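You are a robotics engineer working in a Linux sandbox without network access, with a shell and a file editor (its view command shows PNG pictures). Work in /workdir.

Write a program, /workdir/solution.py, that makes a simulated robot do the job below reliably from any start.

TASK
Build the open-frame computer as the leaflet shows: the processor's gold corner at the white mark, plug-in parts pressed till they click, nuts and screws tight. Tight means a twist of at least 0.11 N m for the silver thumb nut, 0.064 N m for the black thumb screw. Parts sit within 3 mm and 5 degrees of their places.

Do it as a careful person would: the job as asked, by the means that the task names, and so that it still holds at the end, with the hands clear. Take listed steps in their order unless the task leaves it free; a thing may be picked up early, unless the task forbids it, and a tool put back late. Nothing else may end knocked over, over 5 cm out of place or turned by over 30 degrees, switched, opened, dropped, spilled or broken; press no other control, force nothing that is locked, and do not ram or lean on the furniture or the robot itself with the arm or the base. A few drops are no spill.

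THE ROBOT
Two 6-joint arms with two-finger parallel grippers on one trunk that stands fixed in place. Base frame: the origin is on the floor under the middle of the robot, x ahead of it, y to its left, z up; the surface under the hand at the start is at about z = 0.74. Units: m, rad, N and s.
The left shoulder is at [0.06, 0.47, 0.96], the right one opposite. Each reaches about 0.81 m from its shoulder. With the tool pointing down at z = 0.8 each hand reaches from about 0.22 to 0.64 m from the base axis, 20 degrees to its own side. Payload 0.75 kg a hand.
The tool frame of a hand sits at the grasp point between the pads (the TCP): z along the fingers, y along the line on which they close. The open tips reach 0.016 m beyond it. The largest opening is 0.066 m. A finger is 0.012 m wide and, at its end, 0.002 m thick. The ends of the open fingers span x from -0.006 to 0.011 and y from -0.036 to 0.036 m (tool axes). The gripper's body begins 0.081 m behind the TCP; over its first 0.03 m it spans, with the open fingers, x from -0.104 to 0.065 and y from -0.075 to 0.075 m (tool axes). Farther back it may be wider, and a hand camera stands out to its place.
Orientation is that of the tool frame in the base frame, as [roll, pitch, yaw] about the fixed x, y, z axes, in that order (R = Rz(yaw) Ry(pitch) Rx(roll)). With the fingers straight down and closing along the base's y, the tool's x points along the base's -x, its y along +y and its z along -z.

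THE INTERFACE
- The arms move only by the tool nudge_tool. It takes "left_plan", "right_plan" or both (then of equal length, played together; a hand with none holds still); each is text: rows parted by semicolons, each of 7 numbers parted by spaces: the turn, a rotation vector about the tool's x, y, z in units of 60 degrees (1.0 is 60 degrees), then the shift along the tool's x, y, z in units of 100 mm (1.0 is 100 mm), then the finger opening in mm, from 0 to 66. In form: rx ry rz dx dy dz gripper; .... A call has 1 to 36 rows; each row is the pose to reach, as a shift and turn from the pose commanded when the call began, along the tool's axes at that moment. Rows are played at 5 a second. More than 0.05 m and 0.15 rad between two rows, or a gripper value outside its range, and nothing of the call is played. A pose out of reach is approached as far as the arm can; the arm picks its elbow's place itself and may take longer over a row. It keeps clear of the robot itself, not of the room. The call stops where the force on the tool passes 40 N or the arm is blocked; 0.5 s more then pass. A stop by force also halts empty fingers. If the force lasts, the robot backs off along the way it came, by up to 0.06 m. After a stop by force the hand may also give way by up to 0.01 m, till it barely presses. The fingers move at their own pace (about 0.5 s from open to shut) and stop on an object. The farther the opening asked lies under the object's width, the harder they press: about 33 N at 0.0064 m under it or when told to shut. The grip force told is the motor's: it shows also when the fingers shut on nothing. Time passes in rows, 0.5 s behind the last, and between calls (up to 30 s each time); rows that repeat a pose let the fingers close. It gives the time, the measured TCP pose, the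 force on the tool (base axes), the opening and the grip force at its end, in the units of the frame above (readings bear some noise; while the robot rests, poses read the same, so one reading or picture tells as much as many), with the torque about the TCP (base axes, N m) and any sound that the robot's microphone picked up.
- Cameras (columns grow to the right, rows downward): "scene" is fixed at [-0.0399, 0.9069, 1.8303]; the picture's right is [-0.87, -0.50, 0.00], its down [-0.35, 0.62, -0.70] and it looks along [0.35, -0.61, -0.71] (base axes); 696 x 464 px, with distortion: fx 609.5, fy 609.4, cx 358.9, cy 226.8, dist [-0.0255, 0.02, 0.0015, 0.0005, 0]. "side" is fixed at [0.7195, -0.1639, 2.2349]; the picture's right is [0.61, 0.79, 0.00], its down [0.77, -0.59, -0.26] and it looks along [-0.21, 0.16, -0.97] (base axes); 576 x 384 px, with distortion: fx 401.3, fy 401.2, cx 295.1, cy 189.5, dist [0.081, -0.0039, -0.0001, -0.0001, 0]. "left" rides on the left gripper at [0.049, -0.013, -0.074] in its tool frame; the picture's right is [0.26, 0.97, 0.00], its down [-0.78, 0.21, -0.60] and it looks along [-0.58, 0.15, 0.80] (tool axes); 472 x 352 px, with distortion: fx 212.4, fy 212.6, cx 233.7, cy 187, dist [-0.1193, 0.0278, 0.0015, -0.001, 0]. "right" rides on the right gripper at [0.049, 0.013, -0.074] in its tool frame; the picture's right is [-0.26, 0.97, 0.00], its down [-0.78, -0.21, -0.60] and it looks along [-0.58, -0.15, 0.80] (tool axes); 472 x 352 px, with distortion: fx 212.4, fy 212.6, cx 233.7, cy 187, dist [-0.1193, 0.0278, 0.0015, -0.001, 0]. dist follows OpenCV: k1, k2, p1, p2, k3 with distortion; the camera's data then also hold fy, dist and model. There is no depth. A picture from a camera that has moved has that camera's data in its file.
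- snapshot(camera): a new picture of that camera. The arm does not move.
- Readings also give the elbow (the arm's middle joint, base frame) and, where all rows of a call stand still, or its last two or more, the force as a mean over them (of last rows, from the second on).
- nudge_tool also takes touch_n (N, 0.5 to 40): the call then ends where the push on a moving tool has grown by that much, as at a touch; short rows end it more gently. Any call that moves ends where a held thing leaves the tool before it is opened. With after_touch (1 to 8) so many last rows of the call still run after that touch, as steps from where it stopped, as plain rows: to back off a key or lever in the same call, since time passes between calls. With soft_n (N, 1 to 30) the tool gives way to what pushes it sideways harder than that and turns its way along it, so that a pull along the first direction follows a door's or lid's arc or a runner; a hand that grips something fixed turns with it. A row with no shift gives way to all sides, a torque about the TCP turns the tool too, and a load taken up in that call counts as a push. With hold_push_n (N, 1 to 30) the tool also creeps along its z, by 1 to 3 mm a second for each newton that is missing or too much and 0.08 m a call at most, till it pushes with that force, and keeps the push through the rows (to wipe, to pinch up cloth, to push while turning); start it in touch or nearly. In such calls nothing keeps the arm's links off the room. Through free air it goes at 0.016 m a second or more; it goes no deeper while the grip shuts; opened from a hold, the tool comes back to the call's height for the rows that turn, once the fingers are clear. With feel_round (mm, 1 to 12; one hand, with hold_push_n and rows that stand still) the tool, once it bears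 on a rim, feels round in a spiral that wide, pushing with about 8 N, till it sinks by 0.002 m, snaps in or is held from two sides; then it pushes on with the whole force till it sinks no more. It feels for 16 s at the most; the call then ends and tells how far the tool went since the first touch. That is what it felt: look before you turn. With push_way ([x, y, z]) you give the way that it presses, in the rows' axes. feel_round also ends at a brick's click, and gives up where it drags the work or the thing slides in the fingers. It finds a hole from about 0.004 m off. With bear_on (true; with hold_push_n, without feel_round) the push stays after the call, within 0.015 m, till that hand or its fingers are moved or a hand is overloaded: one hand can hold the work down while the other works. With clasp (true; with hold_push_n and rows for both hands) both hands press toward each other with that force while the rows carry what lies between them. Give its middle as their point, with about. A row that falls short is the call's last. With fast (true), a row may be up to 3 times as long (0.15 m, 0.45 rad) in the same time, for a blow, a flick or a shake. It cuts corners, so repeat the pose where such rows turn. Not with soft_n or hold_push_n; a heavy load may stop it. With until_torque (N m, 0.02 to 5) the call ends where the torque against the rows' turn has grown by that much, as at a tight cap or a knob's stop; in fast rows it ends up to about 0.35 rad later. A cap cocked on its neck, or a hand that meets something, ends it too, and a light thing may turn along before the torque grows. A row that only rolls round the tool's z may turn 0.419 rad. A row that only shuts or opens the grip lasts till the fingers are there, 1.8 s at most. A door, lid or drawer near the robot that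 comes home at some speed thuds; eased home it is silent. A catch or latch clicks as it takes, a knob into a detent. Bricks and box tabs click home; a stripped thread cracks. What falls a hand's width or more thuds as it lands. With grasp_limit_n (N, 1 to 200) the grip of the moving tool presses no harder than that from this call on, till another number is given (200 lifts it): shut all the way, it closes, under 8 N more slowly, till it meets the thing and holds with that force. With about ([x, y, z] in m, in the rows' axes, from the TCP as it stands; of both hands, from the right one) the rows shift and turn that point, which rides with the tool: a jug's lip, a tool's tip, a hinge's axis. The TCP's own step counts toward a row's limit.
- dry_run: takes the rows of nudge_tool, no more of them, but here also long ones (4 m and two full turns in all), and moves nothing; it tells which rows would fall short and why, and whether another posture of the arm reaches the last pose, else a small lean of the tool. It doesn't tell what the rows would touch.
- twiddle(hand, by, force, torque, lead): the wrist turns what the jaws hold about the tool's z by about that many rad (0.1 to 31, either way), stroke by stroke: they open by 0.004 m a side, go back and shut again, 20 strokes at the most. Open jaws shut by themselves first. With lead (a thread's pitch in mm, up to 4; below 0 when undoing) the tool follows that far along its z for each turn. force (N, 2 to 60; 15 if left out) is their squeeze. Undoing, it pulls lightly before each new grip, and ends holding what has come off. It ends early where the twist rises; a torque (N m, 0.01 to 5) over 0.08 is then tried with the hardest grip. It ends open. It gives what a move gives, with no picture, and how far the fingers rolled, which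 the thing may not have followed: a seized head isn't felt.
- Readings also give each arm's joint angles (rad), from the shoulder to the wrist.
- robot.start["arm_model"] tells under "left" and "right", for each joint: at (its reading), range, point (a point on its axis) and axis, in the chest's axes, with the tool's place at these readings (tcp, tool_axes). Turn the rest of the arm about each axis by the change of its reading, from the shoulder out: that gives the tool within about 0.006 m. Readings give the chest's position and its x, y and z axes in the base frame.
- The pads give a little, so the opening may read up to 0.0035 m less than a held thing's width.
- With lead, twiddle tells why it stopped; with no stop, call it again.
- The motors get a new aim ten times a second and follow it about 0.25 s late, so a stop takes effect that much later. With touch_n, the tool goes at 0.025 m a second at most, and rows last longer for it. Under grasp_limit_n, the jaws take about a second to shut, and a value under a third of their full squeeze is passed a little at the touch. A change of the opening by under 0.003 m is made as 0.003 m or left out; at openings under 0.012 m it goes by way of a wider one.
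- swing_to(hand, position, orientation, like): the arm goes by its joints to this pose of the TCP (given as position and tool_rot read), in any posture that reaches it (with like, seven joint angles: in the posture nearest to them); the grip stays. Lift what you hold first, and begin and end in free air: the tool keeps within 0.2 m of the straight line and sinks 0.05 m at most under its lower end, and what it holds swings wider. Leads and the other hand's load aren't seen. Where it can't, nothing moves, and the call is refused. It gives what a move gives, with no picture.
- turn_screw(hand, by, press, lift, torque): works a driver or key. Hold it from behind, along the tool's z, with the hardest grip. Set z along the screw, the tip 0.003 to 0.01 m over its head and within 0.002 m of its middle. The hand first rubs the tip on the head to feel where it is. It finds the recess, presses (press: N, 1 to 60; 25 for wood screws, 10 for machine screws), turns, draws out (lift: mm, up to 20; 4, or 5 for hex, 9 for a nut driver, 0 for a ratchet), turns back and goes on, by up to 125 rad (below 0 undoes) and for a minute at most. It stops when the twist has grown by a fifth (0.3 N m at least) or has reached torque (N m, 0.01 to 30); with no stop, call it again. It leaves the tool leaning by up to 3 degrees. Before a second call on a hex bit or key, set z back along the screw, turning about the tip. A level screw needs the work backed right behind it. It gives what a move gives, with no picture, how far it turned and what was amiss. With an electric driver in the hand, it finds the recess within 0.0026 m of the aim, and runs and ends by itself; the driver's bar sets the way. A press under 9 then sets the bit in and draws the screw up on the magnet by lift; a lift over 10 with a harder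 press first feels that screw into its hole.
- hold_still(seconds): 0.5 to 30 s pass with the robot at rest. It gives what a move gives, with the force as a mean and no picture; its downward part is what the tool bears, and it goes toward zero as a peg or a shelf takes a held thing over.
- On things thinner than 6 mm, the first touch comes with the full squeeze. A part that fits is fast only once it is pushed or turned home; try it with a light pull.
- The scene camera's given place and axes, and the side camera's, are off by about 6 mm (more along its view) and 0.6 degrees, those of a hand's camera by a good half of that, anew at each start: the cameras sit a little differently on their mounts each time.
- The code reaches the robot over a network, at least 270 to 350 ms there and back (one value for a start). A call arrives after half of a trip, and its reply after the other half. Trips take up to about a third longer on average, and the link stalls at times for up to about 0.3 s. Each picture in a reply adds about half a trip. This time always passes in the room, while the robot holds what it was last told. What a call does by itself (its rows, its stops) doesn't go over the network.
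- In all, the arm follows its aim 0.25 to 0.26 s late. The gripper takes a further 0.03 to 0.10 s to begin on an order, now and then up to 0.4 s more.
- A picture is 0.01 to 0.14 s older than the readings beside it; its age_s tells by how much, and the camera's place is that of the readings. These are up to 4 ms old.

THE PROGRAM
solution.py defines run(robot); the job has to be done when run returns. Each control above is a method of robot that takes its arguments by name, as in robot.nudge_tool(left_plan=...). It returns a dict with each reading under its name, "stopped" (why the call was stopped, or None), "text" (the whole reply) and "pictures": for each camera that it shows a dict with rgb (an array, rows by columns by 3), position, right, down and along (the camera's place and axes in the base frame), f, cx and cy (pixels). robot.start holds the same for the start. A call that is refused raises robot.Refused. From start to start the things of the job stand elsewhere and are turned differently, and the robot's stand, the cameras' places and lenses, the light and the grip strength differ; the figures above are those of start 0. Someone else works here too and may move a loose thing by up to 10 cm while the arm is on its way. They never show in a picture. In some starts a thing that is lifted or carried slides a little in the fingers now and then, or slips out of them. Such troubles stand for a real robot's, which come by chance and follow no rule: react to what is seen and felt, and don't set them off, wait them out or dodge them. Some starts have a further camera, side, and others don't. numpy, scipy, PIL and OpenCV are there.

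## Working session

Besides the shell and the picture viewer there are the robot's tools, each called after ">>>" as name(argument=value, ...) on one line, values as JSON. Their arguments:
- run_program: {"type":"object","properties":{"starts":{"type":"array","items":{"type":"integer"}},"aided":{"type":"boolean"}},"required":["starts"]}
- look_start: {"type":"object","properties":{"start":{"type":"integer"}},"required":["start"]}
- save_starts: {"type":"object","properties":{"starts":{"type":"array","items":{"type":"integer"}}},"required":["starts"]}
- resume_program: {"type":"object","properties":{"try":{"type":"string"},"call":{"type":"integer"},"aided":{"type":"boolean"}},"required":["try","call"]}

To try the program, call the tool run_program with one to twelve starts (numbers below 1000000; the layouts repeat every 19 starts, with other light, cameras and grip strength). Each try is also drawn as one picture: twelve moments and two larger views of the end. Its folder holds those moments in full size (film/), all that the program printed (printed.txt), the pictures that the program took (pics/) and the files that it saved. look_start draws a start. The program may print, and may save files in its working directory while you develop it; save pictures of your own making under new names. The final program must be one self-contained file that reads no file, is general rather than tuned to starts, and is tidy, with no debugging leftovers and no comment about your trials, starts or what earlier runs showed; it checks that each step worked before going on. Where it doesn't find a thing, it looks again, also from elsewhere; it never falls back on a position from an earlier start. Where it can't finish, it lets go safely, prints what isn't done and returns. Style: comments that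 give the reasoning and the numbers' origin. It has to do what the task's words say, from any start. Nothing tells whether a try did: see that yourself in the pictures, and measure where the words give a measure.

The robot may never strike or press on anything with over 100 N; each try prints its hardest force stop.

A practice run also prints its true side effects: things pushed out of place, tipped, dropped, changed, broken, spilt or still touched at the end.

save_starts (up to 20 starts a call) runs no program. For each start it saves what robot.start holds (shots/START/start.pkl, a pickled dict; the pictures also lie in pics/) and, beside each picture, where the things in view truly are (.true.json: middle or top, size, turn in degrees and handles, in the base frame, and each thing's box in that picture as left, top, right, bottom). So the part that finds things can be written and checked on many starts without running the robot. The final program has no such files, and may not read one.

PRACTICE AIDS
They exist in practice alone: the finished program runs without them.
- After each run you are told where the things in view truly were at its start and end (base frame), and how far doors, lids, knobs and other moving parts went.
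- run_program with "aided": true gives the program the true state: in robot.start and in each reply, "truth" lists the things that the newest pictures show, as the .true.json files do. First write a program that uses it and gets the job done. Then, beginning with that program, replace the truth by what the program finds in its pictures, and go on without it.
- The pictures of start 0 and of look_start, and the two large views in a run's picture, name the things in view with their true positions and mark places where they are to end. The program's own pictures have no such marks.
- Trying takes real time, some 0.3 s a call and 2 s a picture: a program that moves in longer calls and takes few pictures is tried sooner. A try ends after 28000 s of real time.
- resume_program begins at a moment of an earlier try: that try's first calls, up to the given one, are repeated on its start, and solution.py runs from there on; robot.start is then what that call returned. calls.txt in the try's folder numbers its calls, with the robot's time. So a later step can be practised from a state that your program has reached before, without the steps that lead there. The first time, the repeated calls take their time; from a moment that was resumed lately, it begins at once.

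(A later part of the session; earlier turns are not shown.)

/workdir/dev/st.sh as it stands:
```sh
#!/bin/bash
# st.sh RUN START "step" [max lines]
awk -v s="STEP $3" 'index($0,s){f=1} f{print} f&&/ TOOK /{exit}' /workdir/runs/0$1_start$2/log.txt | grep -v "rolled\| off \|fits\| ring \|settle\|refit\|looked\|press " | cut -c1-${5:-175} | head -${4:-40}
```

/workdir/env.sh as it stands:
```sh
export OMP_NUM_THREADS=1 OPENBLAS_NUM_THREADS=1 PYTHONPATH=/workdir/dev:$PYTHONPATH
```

```bash
cd /workdir; . ./env.sh; cat src/j_hand.py
```

```text
# ----------------------------------------------------------------------------------------------
# Choosing grips. A part that lies the wrong way up or too far off is set down once or twice on
# its way, and taken anew. One that the fingers cannot get round is first shoved into the open.
# ----------------------------------------------------------------------------------------------

Leg = collections.namedtuple('Leg', 'cost arm grip opening goal last spots')
NOW, SHOVED, SPOT, GOAL = range(4)  # the stages on a part's way
BACK = 45 * MM  # a hand comes and leaves along its fingers by this much


def backed(hand, distance):
    return hand @ pose(p=-Z * distance)


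class Planner(Surveyor):
    SET_DOWN = 3.0  # the price of one more grip; leaning the hand by 40 degrees costs 1

    @staticmethod
    def reach_costs(arm, hands):
        """A price for each pose of the hand, by reach alone. A level hand is clumsier than one that points down."""
        costs = np.full(hands.shape[:-2], np.inf)
        lowest = (hands[..., 2, :3] @ np.vstack([BODY.outline, TIP]).T).min(-1) + hands[..., 2, 3]
        able = (lowest > TABLE - MM) & (np.linalg.norm(apply(hands, -Z * arm.HAND) - arm.shoulder, axis=-1) < 0.62)
        hands = hands[able]
        costs[able] = (sum(effort(arm.joints_for(h)) for h in (hands, backed(hands, BACK), moved(hands, Z * BACK))) / 3
                       + 2 * np.maximum(hands[:, 2, 2] + 0.5, 0))
        return costs

    def grip_room(self, arm, hand, width, obstacles, margins, own=None):
        """The widest of some openings that fits at a grip, and the room that it leaves. own is the part to be taken.

        Whatever else a narrower opening would touch is in the way as well: the fingers would shut on it.
        """
        q, rooms, shutting = arm.joints_for(np.array([backed(hand, d) for d in (0, 8 * MM, 20 * MM, BACK)])), [], np.inf
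        for opening in np.minimum(width + 2 * MM * np.array(margins), arm.OPEN):
            room = self.hand_rooms(arm, q, opening, obstacles).min(0)
            shutting = min(shutting, room[0])
            rooms.append((min(shutting, *room, *(self.hand_rooms(arm, q, opening, [own]).min(0) if own else ())), opening))
        return max(rooms[bool(own):], key=lambda r: min(r[0], 3 * MM) + 0.1 * r[1])

    def spots(self, thing, count=500):
        """Random poses in which a part can stand on a bare, flat piece of the table or of a tray."""
        part, heights = thing.part, self.heights(thing)
        window = np.ones((7, 7), np.uint8)
        high = cv2.dilate(np.maximum(heights, self.clutter), window)
        low = cv2.erode(heights, window)
        turns = np.array([aligning(up, Z) for up in part.stands])
        R = rz(RANDOM.uniform(0, 360, 12 * count)) @ turns[RANDOM.integers(len(turns), size=12 * count)]
        xy = RANDOM.uniform((0.24, -0.56), (0.68, 0.56), (len(R), 2))
        poses = resting(part.shape, R, xy, 0)
        under = MAP.cells(apply(poses, part.cloud[::max(1, len(part.cloud) // 120)]))
        top, bottom = high[under].max(1), low[under].min(1)
        flat = (top - bottom < 1.5 * MM) & (top < 8 * MM)
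        if self.things['leaflet'].found:  # A sheet of paper falls over at a touch.
            x, y, _ = apply(inv(self.things['leaflet'].T), poses[:, :3, 3]).T
            flat &= (x < -0.1) | (np.abs(y) > 0.32)
        return moved(poses[flat], top[flat, None] * Z)[:count]

    def shoves(self, thing, count=1000):
        """Ways to shove a part that lies low, and random poses to which they can slide it.

        A nut or screw is caged under the fingertips, 9 mm apart; it may roll away, so that has a high price.
        On anything heavier the tips would slip, so they push on its side.
        """
        shape, T, centre = thing.part.shape, thing.T, thing.centre
        points, heights, up = apply(T, thing.part.cloud), self.heights(thing), T[2, :3]
        if thing.arm or np.ptp(points[:, 2]) > 55 * MM or self.is_in_holder(thing):
            return (), ()
        lengths, grips = RANDOM.uniform(15 * MM, 50 * MM + shape.radius, count), []
        if thing.part.round:
            leans = pose(rz(np.array([0, -25, 25]))[:, None] @ ry(np.array([0, -12, 12]))).reshape(-1, 4, 4)
            top = pose(aligning(X, T[:3, 1] * [1, 1, 0]), np.r_[centre[:2], points[:, 2].max() - MM])
            grips = [grip._replace(shove=-up) for grip in repeated(pinch((0, 0, 0), X, 9, swing=30, beyond=0, price=7), inv(T) @ top @ leans)]
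            ways, angles = rz(RANDOM.uniform(0, 360, count)) @ X, np.zeros(count)
        else:
            sides = [unit(way - up * (way @ up)) for way in (X, Y, Z, -X, -Y, -Z) if abs(way @ up) < 0.7]
            for side in sides:
                across, local = np.cross(up, side), thing.part.cloud - thing.part.centre
                # The fingers, which taper, touch the upper edge when their middle is 11 mm off it.
                middle = local[np.abs(local @ across) < 35 * MM]
                point = thing.part.centre + side * ((middle @ side).min() - 11 * MM) + up * (middle @ up).max()
                grips += [grip._replace(shove=side) for grip in pinch(
                    point / MM, across, min(np.ptp(local @ across) / 2 / MM, 60), -up, 30, 0.45 * np.ptp(local @ up) / MM, 1)]
            ways = (rz(RANDOM.uniform(-10, 10, count)) @ T[:3, :3] @ RANDOM.choice(sides, count)[..., None])[..., 0] * [1, 1, 0]
            angles = RANDOM.uniform(-0.15, 0.15, count) * lengths / MM
        shares = np.linspace(0, 1, 9)[:, None]
        paths = pose(rz(shares * angles), centre + (shares * lengths)[..., None] * ways) @ moved(T, -centre)
        # In its way are the rims of all that is higher than its ground. The taller a thing, the more room it is given.
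        rims = (heights > cv2.erode(heights, np.ones((3, 3)))) & (heights > np.percentile(heights[MAP.cells(points)], 85) + MM)
        walls = np.c_[MAP.LOW + np.argwhere(rims) * MAP.STEP, np.minimum(TABLE + heights[rims], centre[2])]
        near = np.linalg.norm(walls - centre, axis=1) < 2 * shape.radius + 70 * MM
        rooms = np.array([(shape.gap(apply(inv(poses), walls[near])) - 0.08 * heights[rims][near]).min(1, initial=15 * MM) for poses in paths])
        free = np.nonzero(rooms.min(0) > np.minimum(rooms[0], MM) - 1.5 * MM)[0]
        if thing.part.round:  # Of the many places for so small a part, those in the open and away from the robot's beam are best.
            free = free[np.argsort(-np.minimum(rooms[-1], (apply(paths[-1], thing.part.centre)[:, 0] - 0.21) / 2)[free])[:20]]
        return grips, paths[-1, free[:80]]

    def leg_costs(self, thing, ways, poses, stages):
        """What it costs to take a part in each of these poses, and to leave it there, in each of these ways; room aside."""
        take, give = (np.hstack([self.reach_costs(arm, poses[:, None] @ np.array([grip[side] for _, grip in group]))
                                 for arm, group in itertools.groupby(ways, lambda way: way[0])]) for side in (0, 1))
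        take += [grip.price for _, grip in ways]
        for tried in thing.tried:  # It is still there, so that grip has failed, and those like it may too.
            off = inv(tried) @ thing.T @ np.array([grip.hand for _, grip in ways])
            take[0] += 3 * np.exp(-(off[:, :3, 3] ** 2).sum(1) / (10 * MM) ** 2 - (2 - np.abs(off[:, 1, 1]) - off[:, 2, 2]) / 0.04)
        shifts = apply(poses, thing.part.centre) - thing.centre
        distances = np.linalg.norm(shifts, axis=1)
        give += np.choose(stages, [np.inf, self.SET_DOWN + 10 * distances, self.SET_DOWN + distances, 0])[:, None]
        shoves = np.array([thing.T[:3, :3] @ grip.shove for _, grip in ways])
        take[1:, shoves.any(1)] = give[(stages == SHOVED)[:, None] != shoves.any(1)] = np.inf
        give[shoves.any(1) & (shoves[:, 2] > -0.5) & (shifts @ shoves.T < 0.8 * distances[:, None])] = np.inf
        if thing.arm:
            take[0], take[1:, -1], take[0, -1] = np.inf, np.inf, 0
        return np.array([take, give], np.float32)

    def chain(self, thing, goals, spots=(), shoves=(), shoved=()):
        """The first leg of the cheapest way to one of the goals, if need be by way of some of the shoved poses or the spots."""
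        poses = np.array([thing.T, *shoved, *spots, *goals])
        stages = np.repeat([NOW, SHOVED, SPOT, GOAL], [1, len(shoved), len(spots), len(goals)])
        ways = [(arm, grip) for arm in self.arms for grip in (*thing.part.grips, *shoves)]
        if thing.arm:
            ways.append((thing.arm, Grip(*[inv(thing.estimate.value)] * 2, thing.arm.width, 0)))
        costs, openings = self.leg_costs(thing, ways, poses, stages), {}
        obstacles = self.obstacles(thing.arm or self.arms[0], [thing], other=False)

        # Room is costly to test, so it is only tested along the chain that looks best, until one has passed.
        # Till then its price is guessed: low at first, and higher with each like test that has failed.
        guessed, untested = np.zeros_like(costs), np.ones(costs.shape, bool)
        guessed[0, 1:], untested[0, 0] = 1.1, not thing.arm
        for _ in range(2500):
            take, give = costs + guessed * untested
            left = np.where(stages == GOAL, np.float32(0), np.inf)
            for _ in range(3 * (len(poses) > len(goals) + 1)):
                left = np.minimum(left, (take + (give + left[:, None]).min(0)).min(1))
            onward = (give + left[:, None]).min(0)
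            cost, stops, p = (take[0] + onward).min(), [], 0
            if cost == np.inf:
                break
            while stages[p] != GOAL:
                k = np.argmin(take[p] + onward)
                stops += [(0, p, k), (1, p := np.argmin(give[:, k] + left), k)]
            if not any(untested[stop] for stop in stops):
                _, p, k = stops[1]
                return Leg(cost, *ways[k], openings.get((0, k)), poses[p], stages[p] == GOAL,
                           [poses[p] for _, p, _ in stops[::2] if stages[p] == SPOT])
            for giving, p, k in sorted(filter(untested.item, stops), key=lambda stop: (stages[stop[1]] in (SHOVED, SPOT), stop[0])):
                arm, grip = ways[k]
                hand = poses[p] @ grip[giving]
                if grip.shove.any():
                    room, _ = self.grip_room(arm, poses[p] @ moved(grip.hand, -grip.shove * 3 * MM), grip.width, obstacles, [0])
                elif giving:
                    room = min(self.grip_room(arm, hand, grip.width, obstacles, [margin])[0] for margin in (0, 4))
                else:
                    room, openings[p, k] = self.grip_room(arm, hand, grip.width, obstacles, (0, 3, 5, 7, 10), (thing.part.shape, poses[p]))
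                # If nothing else will do, a finger may brush along a wall: the soft joints give way by that much.
                costs[giving, p, k] += 3 * np.exp(-room / (1.7 * MM)) + 4 * (room < 0) if room > -2.6 * MM else np.inf
                untested[giving, p, k] = False
                if room < MM:
                    guessed[giving, stages == stages[p], k] += 1 if stages[p] == SHOVED else 0.3
                    guessed[giving, p] += 0.1 * (stages[p] in (SHOVED, SPOT))
                    break
        return Leg(np.inf, *[None] * 5, [])

    def plan(self, thing, goals):
        """The first leg for a part. A long way is mostly shortened by more draws of spots, the best so far being kept."""
        if thing.part.round and not thing.arm:  # Its grips are given for a pose in which its own y is level.
            x, y, z = thing.T[:3, 2]
            yaw = np.arctan2(y, x) if z > -0.99 else RANDOM.uniform(0, 2 * np.pi)
            thing.estimate.value = pose(spin(2, yaw) @ spin(1, np.arccos(np.clip(z, -1, 1))), thing.T[:3, 3])
        leg = self.chain(thing, goals)
        for enough in (self.SET_DOWN + 2, 14, 18, 22):
            if leg.cost > enough:
                spots = [*self.spots(thing), *thing.spots] if thing.part.stands else []
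                leg = min(leg, self.chain(thing, goals, spots, *self.shoves(thing)), key=lambda leg: leg.cost)
                thing.spots = leg.spots
        if not leg.arm:
            raise Trouble(f'no way to take the {thing.kind} to its place')
        return leg

    def best_hand(self, hands, prices, width, skip=()):
        """The arm that is best placed for one of these poses of the hand, and which one."""
        obstacles = self.obstacles(self.arms[0], skip, other=False)
        costs = np.array([self.reach_costs(arm, hands) + prices + 0.05 * travel(arm.q, arm.joints_for(hands)) for arm in self.arms])
        for a, k in zip(*np.unravel_index(np.argsort(costs, axis=None)[:np.isfinite(costs).sum()], costs.shape)):
            if self.grip_room(self.arms[a], hands[k], width, obstacles, [0])[0] > 0:
                return self.arms[a], k
        raise Trouble('no hand can reach there')


# ----------------------------------------------------------------------------------------------
# Taking a part, and setting it down.
# ----------------------------------------------------------------------------------------------

class Handler(Planner):
    def settle(self, arm, wanted, things, sideways, upward, tries=5):
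        """Brings the hand to the pose wanted(), which gets better known with each look at these things.

        Each wobble leaves the joints a little elsewhere, by some 0.5 mm sideways and 2 mm in height.
        """
        seen, slack, drift = None, 3.5, np.eye(4)
        for attempt in range(tries):
            self.slide(arm, wanted(), 7 * MM, wobble=1.6)
            off = change(arm.hand, wanted())
            # After a wobble in free air the upward force reads under 5 N.
            if norm(off[:2]) > 14 * MM or abs(off[2]) > 30 * MM or arm.force[2] > 9:
                self.note('blocked', off[:3] / MM, arm.force)
                arm.hover()
                slack = 2
                break
            drift = arm.resync(0.8 / (attempt + 1)) @ drift
            if seen is None or norm(arm.hand[:3, 3] - seen) > 4 * MM:
                view, seen = self.glance(arm, *things), arm.hand[:3, 3]
                self.note('fits', [(fit.quality, fit.weight) for fit in view.fits])
            off = change(arm.hand, wanted())
            self.note('settle', off[:3] / MM, off[3:] / DEG)
            if max((norm(off[:2]) + 0.02 * norm(off[3:])) / sideways, abs(off[2]) / upward) < 1 + 0.15 * attempt:
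                return
        if norm(off[:2]) > slack * max(1.5 * MM, sideways) or abs(off[2]) > slack * max(2 * MM, upward):
            arm.command = inv(drift) @ arm.command  # The hand was not in free air after all.
            raise Trouble('something is in the way of the hand')

    def push(self, arm, hand, forces, point, wobble=1.2, aside=0):
        """Aims at a pose and leans beyond it, so that the soft joints give these forces (one a row) down and aside through a point."""
        forces = aside - Z * np.array(forces, float)[:, None]
        q = np.broadcast_to(arm.joints_for(hand), (len(forces), 6))
        wrenches = np.c_[forces, np.cross(point - arm.hand[:3, 3], forces)]
        rows = q - arm.sag(q[-1]) + wrenches @ arm.jacobian(q[-1]) * arm.GIVE
        arm.play(arm.wobbling(rows, wobble, 4))

    def fingers_to(self, arm, opening, rows=2, squeeze=200):
        arm.play([arm.ik(arm.command)] * rows, opening, grasp_limit_n=squeeze)

    def approach(self, arm, thing, grip, opening):
        """Puts the open fingers round a thing, guided by the hand's own camera."""
        self.clear_for(arm, thing.T[:3, 3])
        # For a deep grip the hand first goes to a place farther back, where it is clear of the thing.
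        extra = np.arange(4) * 10 * MM
        q = arm.joints_for(np.array([backed(thing.T @ grip, BACK + distance) for distance in extra]))
        rooms = self.hand_rooms(arm, q, arm.OPEN, self.obstacles(arm)).min(0, initial=15 * MM)
        self.go(arm, q[np.argmin(np.minimum(effort(q), 9) + extra / (40 * MM) - rooms / (5 * MM))], arm.OPEN)
        view, loose = self.glance(arm), [thing] * (not thing.base)
        if loose:
            self.confirm(thing, view)
        arm.opening = opening
        thing.tried.append(thing.T @ grip)
        depth = TIP[2] - apply(inv(grip), thing.part.cloud)[:, 2].clip(-0.01).min()
        self.settle(arm, lambda: backed(thing.T @ grip, depth + 5 * MM), loose, 2.5 * MM, 5 * MM, 2)
        try:
            self.settle(arm, lambda: thing.T @ grip, loose, 1.2 * MM, max(0.8 * MM, depth / 6), 7)
        except Trouble:  # A finger that has landed on a ledge beside the part may be deep enough all the same.
            off = (inv(arm.hand) @ thing.T @ grip)[:3, 3]
            if norm(off[:2]) > 3.5 * MM or not 0 < off[2] < min(depth - 3.5 * MM, 7 * MM):
                raise

    def pick(self, thing, leg):
        arm, grip = leg.arm, leg.grip
        self.approach(arm, thing, grip.hand, leg.opening)
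        if thing.kind == 'processor':
            self.feel_for_lid(arm, grip.width, leg.opening)
        # A nut or screw that is caught by an edge would shoot out of a hard grip, so it is first felt for with 5 N.
        for squeeze in (5, 200)[not thing.part.round:]:
            self.fingers_to(arm, max(grip.width - 12 * MM, 0), 4 if squeeze > 5 else 7, squeeze)
            self.note('shut', arm.width * 1e3, grip.width * 1e3, arm.reply[arm.side + '_grasp_force'])
            self.check_grip(arm, grip.width)
        arm.grasp, arm.slips = min(arm.width, grip.width + 1.5 * MM), self.link.slips
        self.attach(thing, arm, grip.hand)
        if grip.carried is grip.hand:
            self.slide(arm, moved(arm.hand, Z * self.lift(thing)), 10 * MM)
            self.loosen_grip(thing)
            self.glance(arm, thing)
        else:
            self.hoist(thing, grip)
        self.note('lifted', arm.width * 1e3, change(inv(grip.carried), thing.estimate.value) / np.repeat([MM, DEG], 3))

    def shove(self, thing, leg):
        """Slides a part along. The fingers come to 6 mm from it, and then bear on it with 4 N from above or 2 N from the side."""
        arm, grip, shove = leg.arm, leg.grip.hand, thing.T[:3, :3] @ leg.grip.shove
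        self.approach(arm, thing, moved(grip, -leg.grip.shove * 6 * MM), leg.grip.width)
        start, force = thing.T @ grip, -4 * shove[2]
        self.push(arm, start, np.r_[0, np.linspace(0, force, 5)], arm.tip)
        step = change(start, leg.goal @ grip)
        shares = np.linspace(0, 1, 6 + int(norm(step[:3]) / (5 * MM) + norm(step[3:]) / 0.05))[:, None]
        before, local = arm.hand, inv(arm.hand) @ thing.T
        self.note('shove', (arm.hand - start)[:3, 3] / MM, arm.force, step[:3] / MM, step[5] / DEG)
        self.push(arm, changed(start, shares * step), [force] * len(shares), apply(leg.goal @ grip, TIP), aside=unit(step[:3]) * 2)
        self.note('shoved', change(before, arm.hand)[:3] / MM, change(before, arm.hand)[5] / DEG, arm.force)
        self.put(thing, arm.hand @ local, spread(5, 5), thing.J)
        self.slide(arm, moved(arm.hand, -shove * 8 * MM))
        self.rise(arm)
        thing.found = thing.part.round and self.inspect(thing, thing.centre)

    def feel_for_lid(self, arm, width, wide):
        """The processor's thin board slips out of the pads, and its lid is only 3 mm high.

        The opening tells which of the two the fingers have met. Once they are at the lid, their tips are stood on the board.
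        """
        for _ in range(5):
            self.fingers_to(arm, width - 12 * MM, 4)
            self.note('lid?', arm.width * 1e3, arm.tip * 1e3)
            if -5 * MM < arm.width - width < 0:
                self.fingers_to(arm, width + 3 * MM)
                return self.push(arm, arm.hand, [1, 2], arm.tip, 1.0)
            hand = moved(arm.hand, Z * (1.6 if arm.width > width else -2.4) * MM)
            self.fingers_to(arm, wide)
            self.settle(arm, lambda: hand, [], 1.5 * MM, 0.6 * MM, 4)

    @staticmethod
    def check_grip(arm, width):
        """The pads give, so the opening reads 1 to 3.5 mm less than what they hold. A tab that lies aslant reads more, as does a screw's neck."""
        if not -min(5.5 * MM, 2.3 * MM + width / 6) < arm.width - width < (9 * MM - width if width < 4 * MM else 3.5 * MM):
            raise Trouble('the fingers do not hold the part')

    def lift(self, thing):
        """How far a thing has to rise to be free of what is round it."""
        heights = np.arange(20, 65, 5) * MM
        points = apply(moved(thing.T, heights[:, None] * Z), thing.part.cloud)
        return heights[np.argmax(self.rooms(points, 0, self.obstacles(thing.arm, other=False)).min(0, initial=12 * MM))]

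    def hoist(self, thing, grip):
        """Draws one end of a part straight up till it dangles, with the fingers pointing down as far as they can."""
        arm = thing.arm
        length = np.ptp(thing.part.shape.outline @ grip.carried[:3, 2])
        self.slide(arm, moved(arm.hand, Z * 25 * MM), 10 * MM)
        tip, upright = np.r_[arm.tip[:2], TABLE + length + 45 * MM], turn_of(aligning(arm.hand[:3, 2], -Z))
        share, shift = (a.ravel() for a in np.meshgrid(np.linspace(0, 1, 9), np.arange(0, 0.25, 0.01)))
        inward = unit((arm.shoulder - tip) * [1, 1, 0]) * shift[:, None]
        q = arm.joints_for(pose(turn(share[:, None] * upright) @ arm.hand[:3, :3], tip + inward) @ pose(p=-TIP))
        path = self.through([arm.q, q[np.argmin(effort(q) - 3 * share + shift / 0.08 + 0.3 * travel(arm.q, q))]])
        self.follow(arm, path, 14 * MM)
        self.find_swing(thing, grip.carried, np.arange(-90, 91, 12), [arm])

    def find_swing(self, thing, grip, angles, arms):
        """Finds how far a thing has swung about the line between the pads, as seen by the cameras of these arms."""
        arm = thing.arm
        views = [self.glance(each) for each in arms]
        self.detach(arm)
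        thing.found = False
        evidence = self.evidence(views)
        poses = np.array([turned(arm.hand @ inv(grip), arm.hand[:3, 1] * angle * DEG, apply(arm.hand, TIP * 0.7)) for angle in angles])
        scores = sum(e.score(thing.part.shape, poses)[0] * norm(e.T[:3, 3] - thing.centre) ** 2 for e in evidence)
        guesses = []
        for T in poses[np.argsort(-scores)[:6]]:
            about = lever(T[:3, 3] - arm.tip) @ both(arm.hand[:3, :3])
            guesses.append(self.weigh(thing, evidence, T, about @ spread(np.array([3, 1, 3]), np.array([2, 8, 2])) @ about.T,
                                      lever(T[:3, 3] - arm.hand[:3, 3]) @ arm.errors(arm.q), lying=False))
        self.note('swing', *[f'{g.merit:.2f}@{change(arm.hand @ inv(grip), g.T)[3:] @ arm.hand[:3, 1] / DEG:.0f}' for g in guesses])
        self.adopt(thing, max(guesses, key=lambda guess: guess.merit), -np.inf)
        self.attach(thing, arm, grip)

    def watch(self, arm, thing, down):
        """Sends the other hand to look on from the side: a hand's own camera hardly sees a flat part swing between the pads."""
        other, points = self.other(arm), apply(thing.T, thing.part.cloud[::5])
        points, low = points[points[:, 2] < np.median(points[:, 2])], moved(arm.hand, -Z * down)

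        def price(cameras):
            return 2 * (1 - np.abs(cameras[:, :3, 2] @ arm.hand[:3, 1]))

        for distance in np.array([0, 0.05, 0.12, 0.22, 0.35]) + 0.15 + thing.part.shape.radius:
            with contextlib.suppress(Trouble):
                elevations = (40, 30, 50) if distance < 0.33 else (30, 20, 40)
                self.go(other, self.viewpoint(other, points.mean(0) - Z * down / 2, distance, elevations, points, price, thing,
                                              [(BODY, low), (BODY, backed(low, BACK))]), other.OPEN)
                return [other, arm]
        return [arm]

    def attach(self, thing, arm, grip):
        """From here on the thing rides with the hand. Shutting has turned its faces to the pads and centred it."""
        hand, T = arm.hand, thing.T
        J = both(hand[:3, :3].T) @ (thing.J - lever(T[:3, 3] - hand[:3, 3]) @ arm.errors(arm.q))
        local = inv(hand) @ T
        face = (local @ grip)[:3, 1]
        local = turned(local, turn_of(aligning(face, Y)), np.zeros(3))
        local = moved(local, -Y * (local @ grip)[1, 3])
        about = lever(local[:3, 3])
        keep = about @ np.diag([1, 0, 1, 0, 1, 0]) @ np.linalg.inv(about)
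        self.belief.redefine(thing.estimate, local, keep @ J, about @ spread(np.array([1, 0.8, 1]), np.array([1.2, 3, 1.2])) @ about.T)
        thing.base, thing.arm, arm.held = None, arm, thing

    def detach(self, arm):
        thing = arm.held
        self.put(thing, thing.T, spread(1.5, 2), thing.J)
        thing.arm = arm.held = None

    def hand_for(self, arm, T):
        """The hand's pose that puts what it holds at T."""
        return T @ inv(arm.held.estimate.value)

    def release(self, arm):
        """Opens by 4 mm a side, if the fingers are on something, and backs off."""
        if arm.held or arm.opening < arm.width - MM:
            self.fingers_to(arm, min(arm.width + 9 * MM, arm.OPEN))
        if arm.held:
            self.detach(arm)
        if arm.leeway(arm.joints_for(backed(arm.hand, BACK))) > -0.1:
            with contextlib.suppress(Stopped):
                return self.slide(arm, backed(arm.hand, BACK))
        self.rise(arm)

    def set_down(self, thing, leg):
        """Stands the held part on a spot. One that is held off its centre of mass swings, so the other hand looks on."""
        arm, up = thing.arm, leg.goal[2, :3]
        self.clear_for(arm, leg.goal[:3, 3])
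        self.go(arm, arm.joints_for(self.hand_for(arm, moved(leg.goal, Z * 30 * MM))))
        heavy = thing.part.mass > 0.05
        arms = self.watch(arm, thing, 30 * MM) if heavy else [arm]

        def look():
            if heavy:
                self.find_swing(thing, inv(thing.estimate.value), np.arange(-36, 37, 6), arms)
            else:
                self.loosen_grip(thing, 2)
                self.glance(arm, thing)
            self.note('tilt', angle_between(thing.T[:3, :3] @ up, Z) / DEG, (thing.T - leg.goal)[:3, 3] * 1e3)
            return angle_between(thing.T[:3, :3] @ up, Z)

        look()
        for _ in range(3):
            self.settle(arm, lambda: self.hand_for(arm, moved(leg.goal, Z * 9 * MM)), [], 4 * MM, 5 * MM, 3)
            if look() < 4 * DEG or not heavy:
                break
        self.push(arm, self.hand_for(arm, leg.goal), [0, 0, 1, 2, 3], thing.centre)
        for _ in range(3):
            if not heavy or look() < 3.5 * DEG:
                break
            # Standing on one edge, it is turned upright about its foot.
            foot = np.r_[(thing.centre - thing.T[:3, :3] @ up * (thing.centre[2] - TABLE))[:2], TABLE]
            upright = turned(arm.hand, turn_of(aligning(thing.T[:3, :3] @ up, Z)), foot)
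            self.push(arm, changed(arm.hand, np.linspace(0, 1, 6)[:, None] * change(arm.hand, upright)), [3] * 6, thing.centre)
        self.push(arm, arm.hand, [1.5], thing.centre)
        self.release(arm)
        self.belief.loosen(thing.estimate, spread(3, 4))
        if thing.part.round:
            self.inspect(thing, thing.centre, thing.T[:3, 2])
        else:
            with contextlib.suppress(Trouble):
                self.confirm(thing, self.glance(arm))
```

```bash
cd /workdir; . ./env.sh; cat src/i_find.py; sed -n '/def confirm/,$p' src/i_small.py; cat src/z_run.txt
```

```text
# ----------------------------------------------------------------------------------------------
# Finding things.
# ----------------------------------------------------------------------------------------------

# Where each part stands in its holder, if it is there.
HOLDERS = {
    'processor': ('left tray', at(-115.4, 55.5, 14.4)), 'heat shield': ('left tray', at(-55, 55, 6)),
    'memory 1': ('left tray', at(-50, -40, 6)), 'memory 2': ('left tray', at(-50, -88, 6)),
    'disk': ('left tray', at(100, -75, 6)), 'socket frame': ('right tray', at(-50, 45, 14)),
    'sound card': ('right tray', at(20.1, -8.2, 7)), 'fan': ('left tray', at(10, 50, 6)),
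    'cooler': ('left tray', at(114.5, 50, 6)), 'graphics card': ('right tray', at(90.6, 23.9, 7))}


@functools.cache
def as_sought(name, gone):
    """A tray is plain grey and may be half covered, so it is sought together with the parts that stand in it."""
    if not name.endswith('tray'):
        return PARTS[name]
    solids = PARTS[name].shape.solids
    for other, (holder, T) in list(HOLDERS.items())[:7]:
        if holder == name and other not in gone:
            solids = solids + placed(PARTS[other.rstrip(' 12')].shape.solids, T[:3, 3] / MM)
    return Part(Shape(solids))


class MAP:
    """A grid over the bench, for maps of heights above the table."""
    LOW, STEP, SHAPE = np.array([0.1, -0.7]), 3 * MM, (300, 467)

    @classmethod
    def cells(cls, points):
        cells = np.clip(np.rint((points[..., :2] - cls.LOW) / cls.STEP), 0, np.subtract(cls.SHAPE, 1)).astype(np.int32)
        return cells[..., 0], cells[..., 1]


def region_round(place, reach):
    """A rectangle round a place, as far as it is on the table and within reach."""
    return np.clip(np.array([place[:2] - reach, place[:2] + reach]), (0.17, -0.6), (0.82, 0.6))


def within(region, place):
    return bool(((place[:2] > region[0]) & (place[:2] < region[1])).all())


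def pushed(mm):
    """The doubt about something that may have slid on the table by about so much."""
    return spread(np.array([mm, mm, 0]), np.array([0, 0, mm / 4]))


Guess = collections.namedtuple('Guess', 'merit T belief colour')


class Finder(Mover):
    GOOD = 0.38  # the merit of a right guess is 0.4 to 0.75, that of a wrong one mostly under 0.35

    def evidence(self, views):
        return [Evidence(self.refresh(view)) for view in views]

    def heights(self, skip=None):
        """The height of the known things over each cell of the map."""
        heights = np.zeros(MAP.SHAPE, np.float32)
        solids = [apply(thing.T, corners) for thing in self.things.values() if thing.found and thing is not skip
                  for corners in thing.part.shape.corners]
        for corners in sorted(solids, key=lambda corners: corners[:, 2].max()):
            cv2.fillConvexPoly(heights, cv2.convexHull(np.column_stack(MAP.cells(corners)[::-1])), corners[:, 2].max() - TABLE)
        return heights

    def map_clutter(self, views):
        """Marks where the pictures show something else than the table or a tray, such as a cable."""
        xy = MAP.LOW + np.moveaxis(np.indices(MAP.SHAPE), 0, -1) * MAP.STEP
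        points, odd, seen = np.insert(xy, 2, TABLE, axis=2), 0, 0.1
        for e in self.evidence(views):
            pixels, depth = e.view.project(points)
            sight = e.view.inside(pixels) & (depth > 0.05) & (depth < e.view.lookup(e.depth, pixels) + 15 * MM)
            odd, seen = odd + sight * (e.view.lookup(e.known - e.anything, pixels) < -2), seen + sight
        self.clutter = (cv2.blur(odd / seen, (3, 3)) > 0.4).astype(np.float32)

    def table_edge(self):
        """The x of the table's near edge, as far as the floor beyond it looks different."""
        return MAP.LOW[0] + MAP.STEP * np.nonzero(self.clutter[:42, 60:-60].mean(1) > 0.2)[0].max(initial=23)

    def oddness(self, thing):
        """From 0 to 2: how far a loose thing is from lying as it can, and how deep it is in something else."""
        tilt = np.arccos(np.clip((thing.part.rests @ (thing.T @ thing.part.likes)[:, 2, :3].T).max(), -1, 1))
        points = apply(thing.T, thing.part.cloud)
        gaps = [points[:, 2] - TABLE, *(t.part.shape.gap(apply(inv(t.T), points))
                                        for t in self.things.values() if t.found and t is not thing)]
        return np.clip(tilt / (25 * DEG) - 0.3, 0, 1) + np.clip(abs(np.min(gaps)) / (6 * MM) - 0.5, 0, 1)

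    def weigh(self, thing, evidence, T, cov, J=None, lying=True):
        """Tries a pose in the views that show most of it. Its merit is mainly the share of edges that fit."""
        before, shape = self.belief.saved(), thing.part.shape
        self.put(thing, T, cov, J)
        seen = np.array([e.score(shape, T[None])[1][0] for e in evidence])
        fits = [self.track(thing, evidence[k].view, 0.1) for k in np.argsort(-seen)[:3] if seen[k] >= min(0.15 * seen.max(), 600)]
        gain, pixels = np.sum([e.score(shape, (e.T @ inv(self.refresh(e.view).T) @ thing.T)[None]) for e in evidence], 0)[:, 0]
        edges = sum(fit.quality * fit.weight for fit in fits) / (sum(fit.weight for fit in fits) + 10)
        merit = edges + 0.06 * gain / (pixels + 30) - (0.1 * self.oddness(thing) if thing.part.loose and lying else 0)
        guess = Guess(merit, thing.T, self.belief.saved(), gain / (pixels + 30))
        self.belief.restore(before)
        thing.found = False
        return guess

    def guesses(self, thing, evidence, places, count=6):
        """Poses near these places, the best first."""
        part = thing.part
        if part.loose:
            yaws, cov = np.arange(0, 360, 15), spread(0.1 * part.shape.radius / MM + 1.5, 9)
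        else:  # These stand flat on the table and roughly face the robot.
            yaws, cov = np.arange(-45, 46, 15), spread(np.array([20, 20, 0.3]), np.array([0.1, 0.1, 5]))
        # A part that has dropped may lie on the board, whose slots and sockets are up to 26 mm high.
        levels = np.clip(cv2.medianBlur(self.heights(), 5)[MAP.cells(places)] - 6 * MM, 0, 20 * MM) * part.loose
        found = sorted((search(part, evidence, place, count, yaws, level) for place, level in zip(places, levels)),
                       key=lambda poses: -poses[0][0])
        found = [[(score, T) for score, T in poses if part.loose or T[0, 0] > 0.6] for poses in found]
        poses = [T for rank, poses in enumerate(found) for _, T in poses[:max(1, count - 3 * rank)]]
        return sorted((self.weigh(thing, evidence, T, cov) for T in poses), key=lambda guess: -guess.merit)

    def adopt(self, thing, guess, least):
        if guess.merit > least:
            self.belief.restore(guess.belief)
            thing.found = True
        return thing.found

    def in_holder(self, thing):
        holder, local = HOLDERS[thing.name]
        holder = self.things[holder]
        return holder.T @ local, spread(1.2, 1.5), lever(holder.T[:3, :3] @ local[:3, 3]) @ holder.J

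    def is_in_holder(self, thing):
        return thing.name in HOLDERS and norm(thing.centre - apply(self.in_holder(thing)[0], thing.part.centre)) < 5 * MM

    def track_fixed(self, thing, view):
        """The frame and the trays only stand on the table. One that is in plain view but does not fit has been pushed along."""
        fit = self.track(thing, view, 0.3)
        if fit.quality < 0.3 and fit.weight > 80:
            before = self.belief.saved()
            self.belief.loosen(thing.estimate, pushed(12))
            again, accept = self.fit(view, thing.name, thing.J)
            self.note('refit', thing.name, fit.quality, fit.weight, again.quality, change(fit.T, again.T)[:3] / MM)
            near = norm(change(fit.T, again.T)[:3]) < 13 * MM
            if again.quality > (np.clip(2 * fit.quality, 0.3, 0.42) if near else 0.42):
                accept()
            else:
                self.belief.restore(before)
                thing.misfits += fit.quality < 0.15
        elif fit.quality > 0.3:
            thing.misfits = 0

    def glance(self, arm, *things):
        """A picture from where the hand is. The fixed things in it tell where that is; then the named things are fitted."""
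        view = self.view(arm)
        for name in ('frame', 'left tray', 'right tray'):
            if self.things[name].found:
                self.track_fixed(self.things[name], view)
        view.fits = [(self.track_held if thing.arm else self.track)(thing, view) for thing in things]
        return view

    def look(self, target, distance, elevations=(75, 60, 45), points=None, earlier=(), arms=None, skip=None):
        """Looks at a place with the hand that is better placed, and from another side than in the earlier views."""
        def price(cameras):
            ways = -cameras[:, :3, 2]
            return sum(2.5 * np.exp((ways @ -view.T[:3, 2] - 1) / 0.12) for view in earlier)

        arms = arms or sorted(self.arms, key=lambda arm: norm(arm.shoulder - target))
        for arm, farther in itertools.product(arms, (0, 0.04, 0.1)):
            if not arm.held:
                with contextlib.suppress(Trouble):
                    self.clear_for(arm, target)
                    self.go(arm, self.viewpoint(arm, target, distance + farther, elevations, points, price, skip), arm.OPEN)
                    return self.glance(arm)
        raise Trouble('no place to look from')

    def seek(self, thing, region, views=()):
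        """Finds a loose thing: from afar, then from near by and from other sides until one pose clearly wins."""
        thing.found, views, part = False, list(views), thing.part
        distance = np.clip(0.115 + 1.5 * part.shape.radius, 0, 0.27)
        low, high = np.array(region)
        spots = (low + (high - low) * share for share in itertools.cycle([(0.5, 0.5), (0.3, 0.8), (0.7, 0.2), (0.3, 0.2), (0.7, 0.8)]))
        for attempt in range(11):
            guesses, near = [], []
            if views:
                evidence = self.evidence(views[-4:])
                guesses = self.guesses(thing, evidence, seeds(part.shape, evidence, region, 3 if part.shape.radius > 0.03 else 5))
            if guesses:
                best = guesses[0]
                middle = apply(best.T, part.shape.centre)
                near = [view for view in views if hasattr(view, 'aim') and norm(view.aim - middle) < 0.02 + part.shape.radius / 2]
                rival = max((g.merit for g in guesses if apart(part, g.T, best.T) > 0.45), default=0)
                self.note('seek', thing.name, attempt, best.merit, rival, len(near), middle, best.T[2, :3])
                if near and best.merit - rival > (0.12, 0.06, 0)[min(len(near), 3) - 1] and self.adopt(thing, best, self.GOOD - 0.02 * len(near)):
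                    return
            if guesses and best.merit > 0.2 and len(near) < 3:
                # While the hand goes there, the guess stands in as an obstacle.
                self.put(thing, best.T, spread(5, 5))
                points = apply(best.T, part.cloud[::7])
                views.append(self.look(middle, distance, points=points[points[:, 2] > middle[2]], earlier=near, skip=thing))
                views[-1].aim, thing.found = middle, False
            else:
                views.append(self.look(np.r_[next(spots), TABLE], 0.27, (80, 65), earlier=views[-2:]))
        raise Trouble(f'the {thing.kind} was not found')

    def find_fixed(self, name, region, views, least):
        thing = self.things[name]
        for attempt in range(4):
            evidence = self.evidence(views[-4:])
            thing.part = as_sought(name, tuple(other for other in HOLDERS if self.things[other].found))
            guesses = self.guesses(thing, evidence, seeds(thing.part.shape, evidence, region, 2), 5)
            thing.part = PARTS[name]
            if guesses and self.adopt(thing, guesses[0], least * 0.94 ** attempt):
                return
            views.append(self.look(np.r_[np.mean(region, 0), TABLE], 0.36, (70, 55), earlier=views[-2:]))
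        raise Trouble(f'the {name} was not found')

    def check_trays(self):
        """A tray that the pictures no longer show in its place is sought anew. What stood in it has gone along."""
        for tray in (self.things[name] for name in ('left tray', 'right tray') if self.things[name].misfits >= 2):
            view = self.look(tray.centre, 0.33, (80, 70))
            if tray.misfits:
                inside = [thing for name, thing in self.things.items() if HOLDERS.get(name, [None])[0] == tray.name
                          and thing.found and norm(change(thing.T, self.in_holder(thing)[0])[:3]) < 15 * MM]
                for thing in (tray, *inside):
                    thing.found = False
                before = tray.T
                with contextlib.suppress(Trouble):
                    self.find_fixed(tray.name, region_round(tray.centre, 0.13), [view], 0.42)
                self.note('TRAY', tray.found, change(before, tray.T) / np.repeat([MM, DEG], 3))
                tray.found, tray.misfits = True, 0
                for thing in inside:
                    self.put(thing, *self.in_holder(thing))
    def confirm(self, thing, view):
        """Makes sure that a view shows a thing where it is believed to be."""
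        if thing.part.round:
            thing.found = False
            match = Match(thing.kind, self.evidence([view])[0], thing.centre, [thing.T[:3, :3]])
            quality = match.at(0, thing.centre + np.insert(square(3).reshape(-1, 2), 2, 0, axis=1) * MM).max()
            thing.found = quality > 0.12 - self.leniency(thing)
            if thing.found:
                self.track(thing, view)
        else:
            least = 0.25 - 1.3 * self.leniency(thing)
            quality = self.track(thing, view, least).quality
            thing.found = quality > least
        self.note('confirm', thing.name, quality)
        if not thing.found:
            thing.misfits += 1
            raise Trouble(f'the {thing.kind} is not where it was')

    def survey(self):
        """Looks over the bench from above the tallest thing, and finds everything on it."""
        views = {arm: [self.view(arm, self.link.start['pictures'][arm.side])] for arm in self.arms}
        for arm in self.arms:
            middle = np.array([0.41, 0.06 * arm.sign, TABLE])
            self.clear_for(arm, middle)
            self.go(arm, self.viewpoint(arm, middle, 0.36, (70, 60)))
            self.calibrate(arm)
            views[arm].append(self.glance(arm))
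            if arm.side == 'left':
                self.find_fixed('frame', ((0.25, -0.25), (0.6, 0.25)), views[arm], 0.5)
            middle = self.things['frame'].centre[:2]
            for shift, distance, elevations in (((0, 0.31), 0.36, (80, 70)), ((0.17, 0.33), 0.34, (65, 55))):
                views[arm].append(self.look(np.r_[middle + shift * np.array([1, arm.sign]), TABLE], distance, elevations, arms=[arm]))
            beside = middle + [0, 0.31 * arm.sign]
            self.find_fixed(arm.side + ' tray', (beside - 0.15, beside + 0.15), views[arm], 0.42)
            self.balance(arm, views[arm], views[arm][-2])
            self.note('tint', arm.tint)
            evidence = self.evidence(views[arm][1:])
            for name, (holder, _) in HOLDERS.items():
                if holder == arm.side + ' tray':
                    self.adopt(self.things[name], self.weigh(self.things[name], evidence, *self.in_holder(self.things[name])), 0.22)
        left, right = self.arms
        for name, region, arm, least in (('leaflet', ((0.6, -0.5), (0.9, 0.1)), right, 0.8), ('cloth', ((0.6, -0.1), (0.95, 0.5)), left, 0.2)):
            with contextlib.suppress(Trouble):
                self.find_fixed(name, region, views[arm][:], least)
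        for thing in sorted(self.things.values(), key=lambda thing: -thing.part.shape.radius):
            if thing.name in HOLDERS and not thing.found:
                with contextlib.suppress(Trouble):
                    self.seek(thing, self.home_region(thing), views[self.arms[HOLDERS[thing.name][0] == 'right tray']])
        self.map_clutter(views[left][1:] + views[right][1:])
        self.floor = TABLE
        self.spot_small(self.home_region(self.things['nut 1']))


def run(robot):
    builder, left = Builder(robot), list(STEPS)
    try:
        builder.survey()
        while left:
            builder.install(left[0])
            left.pop(0)
        builder.check_catches()
        print('The computer is built.')
    except Trouble as trouble:
        print(f'Not finished: {trouble}.' + (' Not fitted: ' + ', '.join(step.name for step in left) + '.') * bool(left))
    finally:
        builder.finish()
```

```bash
cd /workdir; . ./env.sh; dev/st.sh 35 218 cooler 150 | cut -c1-200
```

```text
483 1237 STEP cooler
483 1237 LEG cooler left 13.1 False [0.001 -0.885 -0.466] [0.278 0.881 -0.383] [0.563 0.453 0.789] [0 1 0] True 
486 1254 confirm cooler 0.0948
486 1254 TROUBLE cooler the cooler is not where it was
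495 1271 again 0.53/1.70
495 1271 LEG cooler left 17 False [0.015 -0.923 -0.385] [0.088 0.862 -0.5] [0.605 0.419 0.789] [0 1 0] True 
497 1296 confirm cooler 0.21
497 1296 TROUBLE cooler the cooler is not where it was
506 1314 again 0.56/1.77
506 1314 LEG cooler left 17.4 False [0.146 0.203 -0.968] [0 0 -1] [0.351 0.539 0.862] [0 0 -1] False 
508 1331 confirm cooler 0.422
520 1352 shut 34.4 34 29.2
523 1356 swing 0.25@53 0.26@54 0.21@37 0.44@65 0.19@10 0.20@88
523 1356 lifted 34.4 [1.5 0 1.1 -0 64.7 -0]
523 1356 LEG cooler left 15.8 False [-0.011 -0.003 -1] [0.573 0.699 -0.428] [0.622 0.491 0.862] [0 0 -1] True 
527 1387 swing 0.43@-1 0.37@-8 0.37@-7 0.44@-1 0.44@-1 0.44@-1
527 1387 tilt 1.33 [0.2 -2.3 28.2]
531 1392 swing 0.42@-0 0.42@-0 0.37@-6 0.42@-0 0.42@-0 0.42@-0
531 1392 tilt 0.573 [1.1 -1.5 13.2]
534 1398 swing 0.45@0 0.39@-6 0.38@-6 0.45@0 0.45@0 0.45@0
534 1398 tilt 0.419 [0.8 -1.4 2.6]
538 1406 confirm cooler 0.206
538 1406 LEG cooler left 12.1 False [0.306 -0.142 -0.941] [0.33 0.863 -0.383] [0.555 0.467 0.789] [0 1 0] True 
540 1416 confirm cooler 0.0264
540 1416 TROUBLE cooler the cooler is not where it was
548 1430 again -0.01/-0.41
550 1433 seek cooler 1 0.541 0.305 0 [0.636 0.463 0.802] [-0.001 0.046 -0.999]
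552 1437 seek cooler 2 0.581 0.413 1 [0.636 0.463 0.801] [0.002 0.044 -0.999]
552 1437 LEG cooler left 12.3 False [0.118 -0.321 -0.94] [0.33 0.863 -0.383] [0.555 0.467 0.789] [0 1 0] True 
554 1446 confirm cooler 0.467
559 1456 shut 43.7 44 29.2
561 1457 lifted 43.7 [-0.092 -0.18 0.155 0.26 -0.095 0.336]
565 1471 swing 0.41@2 0.41@2 0.41@2 0.39@2 0.41@2 0.39@2
565 1471 tilt 2.21 [1.4 0.9 30.9]
569 1476 swing 0.35@-0 0.35@-0 0.07@-19 0.35@-0 0.35@-0 0.35@-0
569 1476 tilt 0.335 [-1.1 0.1 10]
572 1482 swing 0.36@0 0.35@0 0.35@0 0.35@0 0.35@0 0.35@0
572 1482 tilt 0.357 [1.7 10.6 3.7]
576 1490 confirm cooler 0.407
576 1490 LEG cooler left 12.2 False [0.317 0.85 -0.42] [0.33 0.863 -0.383] [0.555 0.467 0.789] [0 1 0] True 
578 1494 confirm cooler 0.402
587 1508 shut 43.7 44 29
589 1510 lifted 43.7 [-2.9 0.2 -1.8 0.6 0.1 0.3]
593 1513 swing 0.42@0 0.42@0 0.42@0 0.45@0 0.42@0 0.09@-31
593 1513 tilt 0.677 [1.5 -1.8 33.2]
599 1521 swing 0.36@-0 0.37@-0 0.37@-0 0.08@-36 0.37@-0 0.36@-0
599 1521 tilt 0.319 [0.4 0.8 7]
602 1527 swing 0.34@-0 0.34@-0 0.34@-0 0.08@-36 0.34@-0 0.34@-0
602 1527 tilt 0.724 [1.8 3.5 3.5]
606 1534 confirm cooler 0.397
606 1534 LEG cooler left 13.3 False [0.306 0.857 -0.415] [0.33 0.863 -0.383] [0.555 0.467 0.789] [0 1 0] True 
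608 1538 confirm cooler 0.384
617 1554 shut 43.7 44 29.1
619 1556 lifted 43.7 [-2.1 0.2 -2.4 0.6 -0.2 -0.1]
623 1559 swing 0.09@-22 0.06@-27 0.07@-36 0.07@-33 0.17@-15 -0.02@0
623 1559 tilt 16.1 [1.7 -1 14.5]
624 1566 blocked [-10.1 -1.8 -26.9] [-4 1.5 10.4]
625 1567 TROUBLE cooler something is in the way of the hand
631 1576 swing 0.13@0 0.12@-6 0.08@-36 0.07@-24 0.08@-18 0.07@-12
631 1576 LEG cooler left 7.06 False [0.303 0.76 -0.575] [0.138 0.778 -0.613] [0.612 0.41 0.789] [0 1 0] True 
635 1588 swing 0.12@0 0.11@-6 0.07@-36 0.09@-12 0.06@-24 0.14@7
635 1588 tilt 6.55 [2 1 43.6]
638 1597 blocked [-5.5 4.9 -19.7] [-3.3 -2.8 15.3]
639 1598 TROUBLE cooler something is in the way of the hand
645 1606 swing 0.10@-6 0.09@-12 0.08@-24 0.08@-18 0.04@-30 0.02@-36
645 1606 LEG cooler left 7.01 False [0.176 0.854 -0.489] [0.139 0.784 -0.605] [0.612 0.41 0.789] [0 1 0] True 
650 1624 swing 0.10@0 0.10@-12 0.09@-6 0.09@-18 0.15@8 0.05@-36
650 1624 tilt 7.79 [2.3 -1.4 39.4]
656 1635 swing 0.34@11 0.09@-6 0.07@-12 0.06@-36 0.03@-30 0.04@-24
656 1635 tilt 10.2 [4.8 0.9 24.3]
660 1640 swing 0.41@4 0.41@4 0.08@-36 0.41@4 0.31@1 0.05@-30
660 1640 tilt 4.5 [-1.4 -0.1 8.6]
666 1651 swing 0.23@-6 0.38@0 0.06@-36 0.38@0 0.39@0 0.39@0
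666 1651 tilt 0.703 [-2.3 1.4 3.6]
669 1656 swing 0.39@0 0.39@0 0.39@0 0.05@-38 0.39@0 0.39@0
669 1656 tilt 0.143 [-1.5 -0.6 1.5]
673 1665 confirm cooler 0.101
677 1673 again -0.05/-1.47
679 1675 seek cooler 1 0.541 0.35 0 [0.611 0.38 0.782] [-0.998 0.054 0.01]
682 1685 seek cooler 2 0.519 0.22 1 [0.611 0.379 0.781] [-0.998 0.056 0.013]
682 1685 TROUBLE cooler no way to take the cooler to its place
690 1702 again 0.47/2.06
690 1702 TROUBLE cooler no way to take the cooler to its place
694 1710 FAILED cooler Trouble('the cooler could not be fitted')
696 1715 MARK cooler
696 1715 TOOK cooler 478 real 3.34e+03 cpu 301
```

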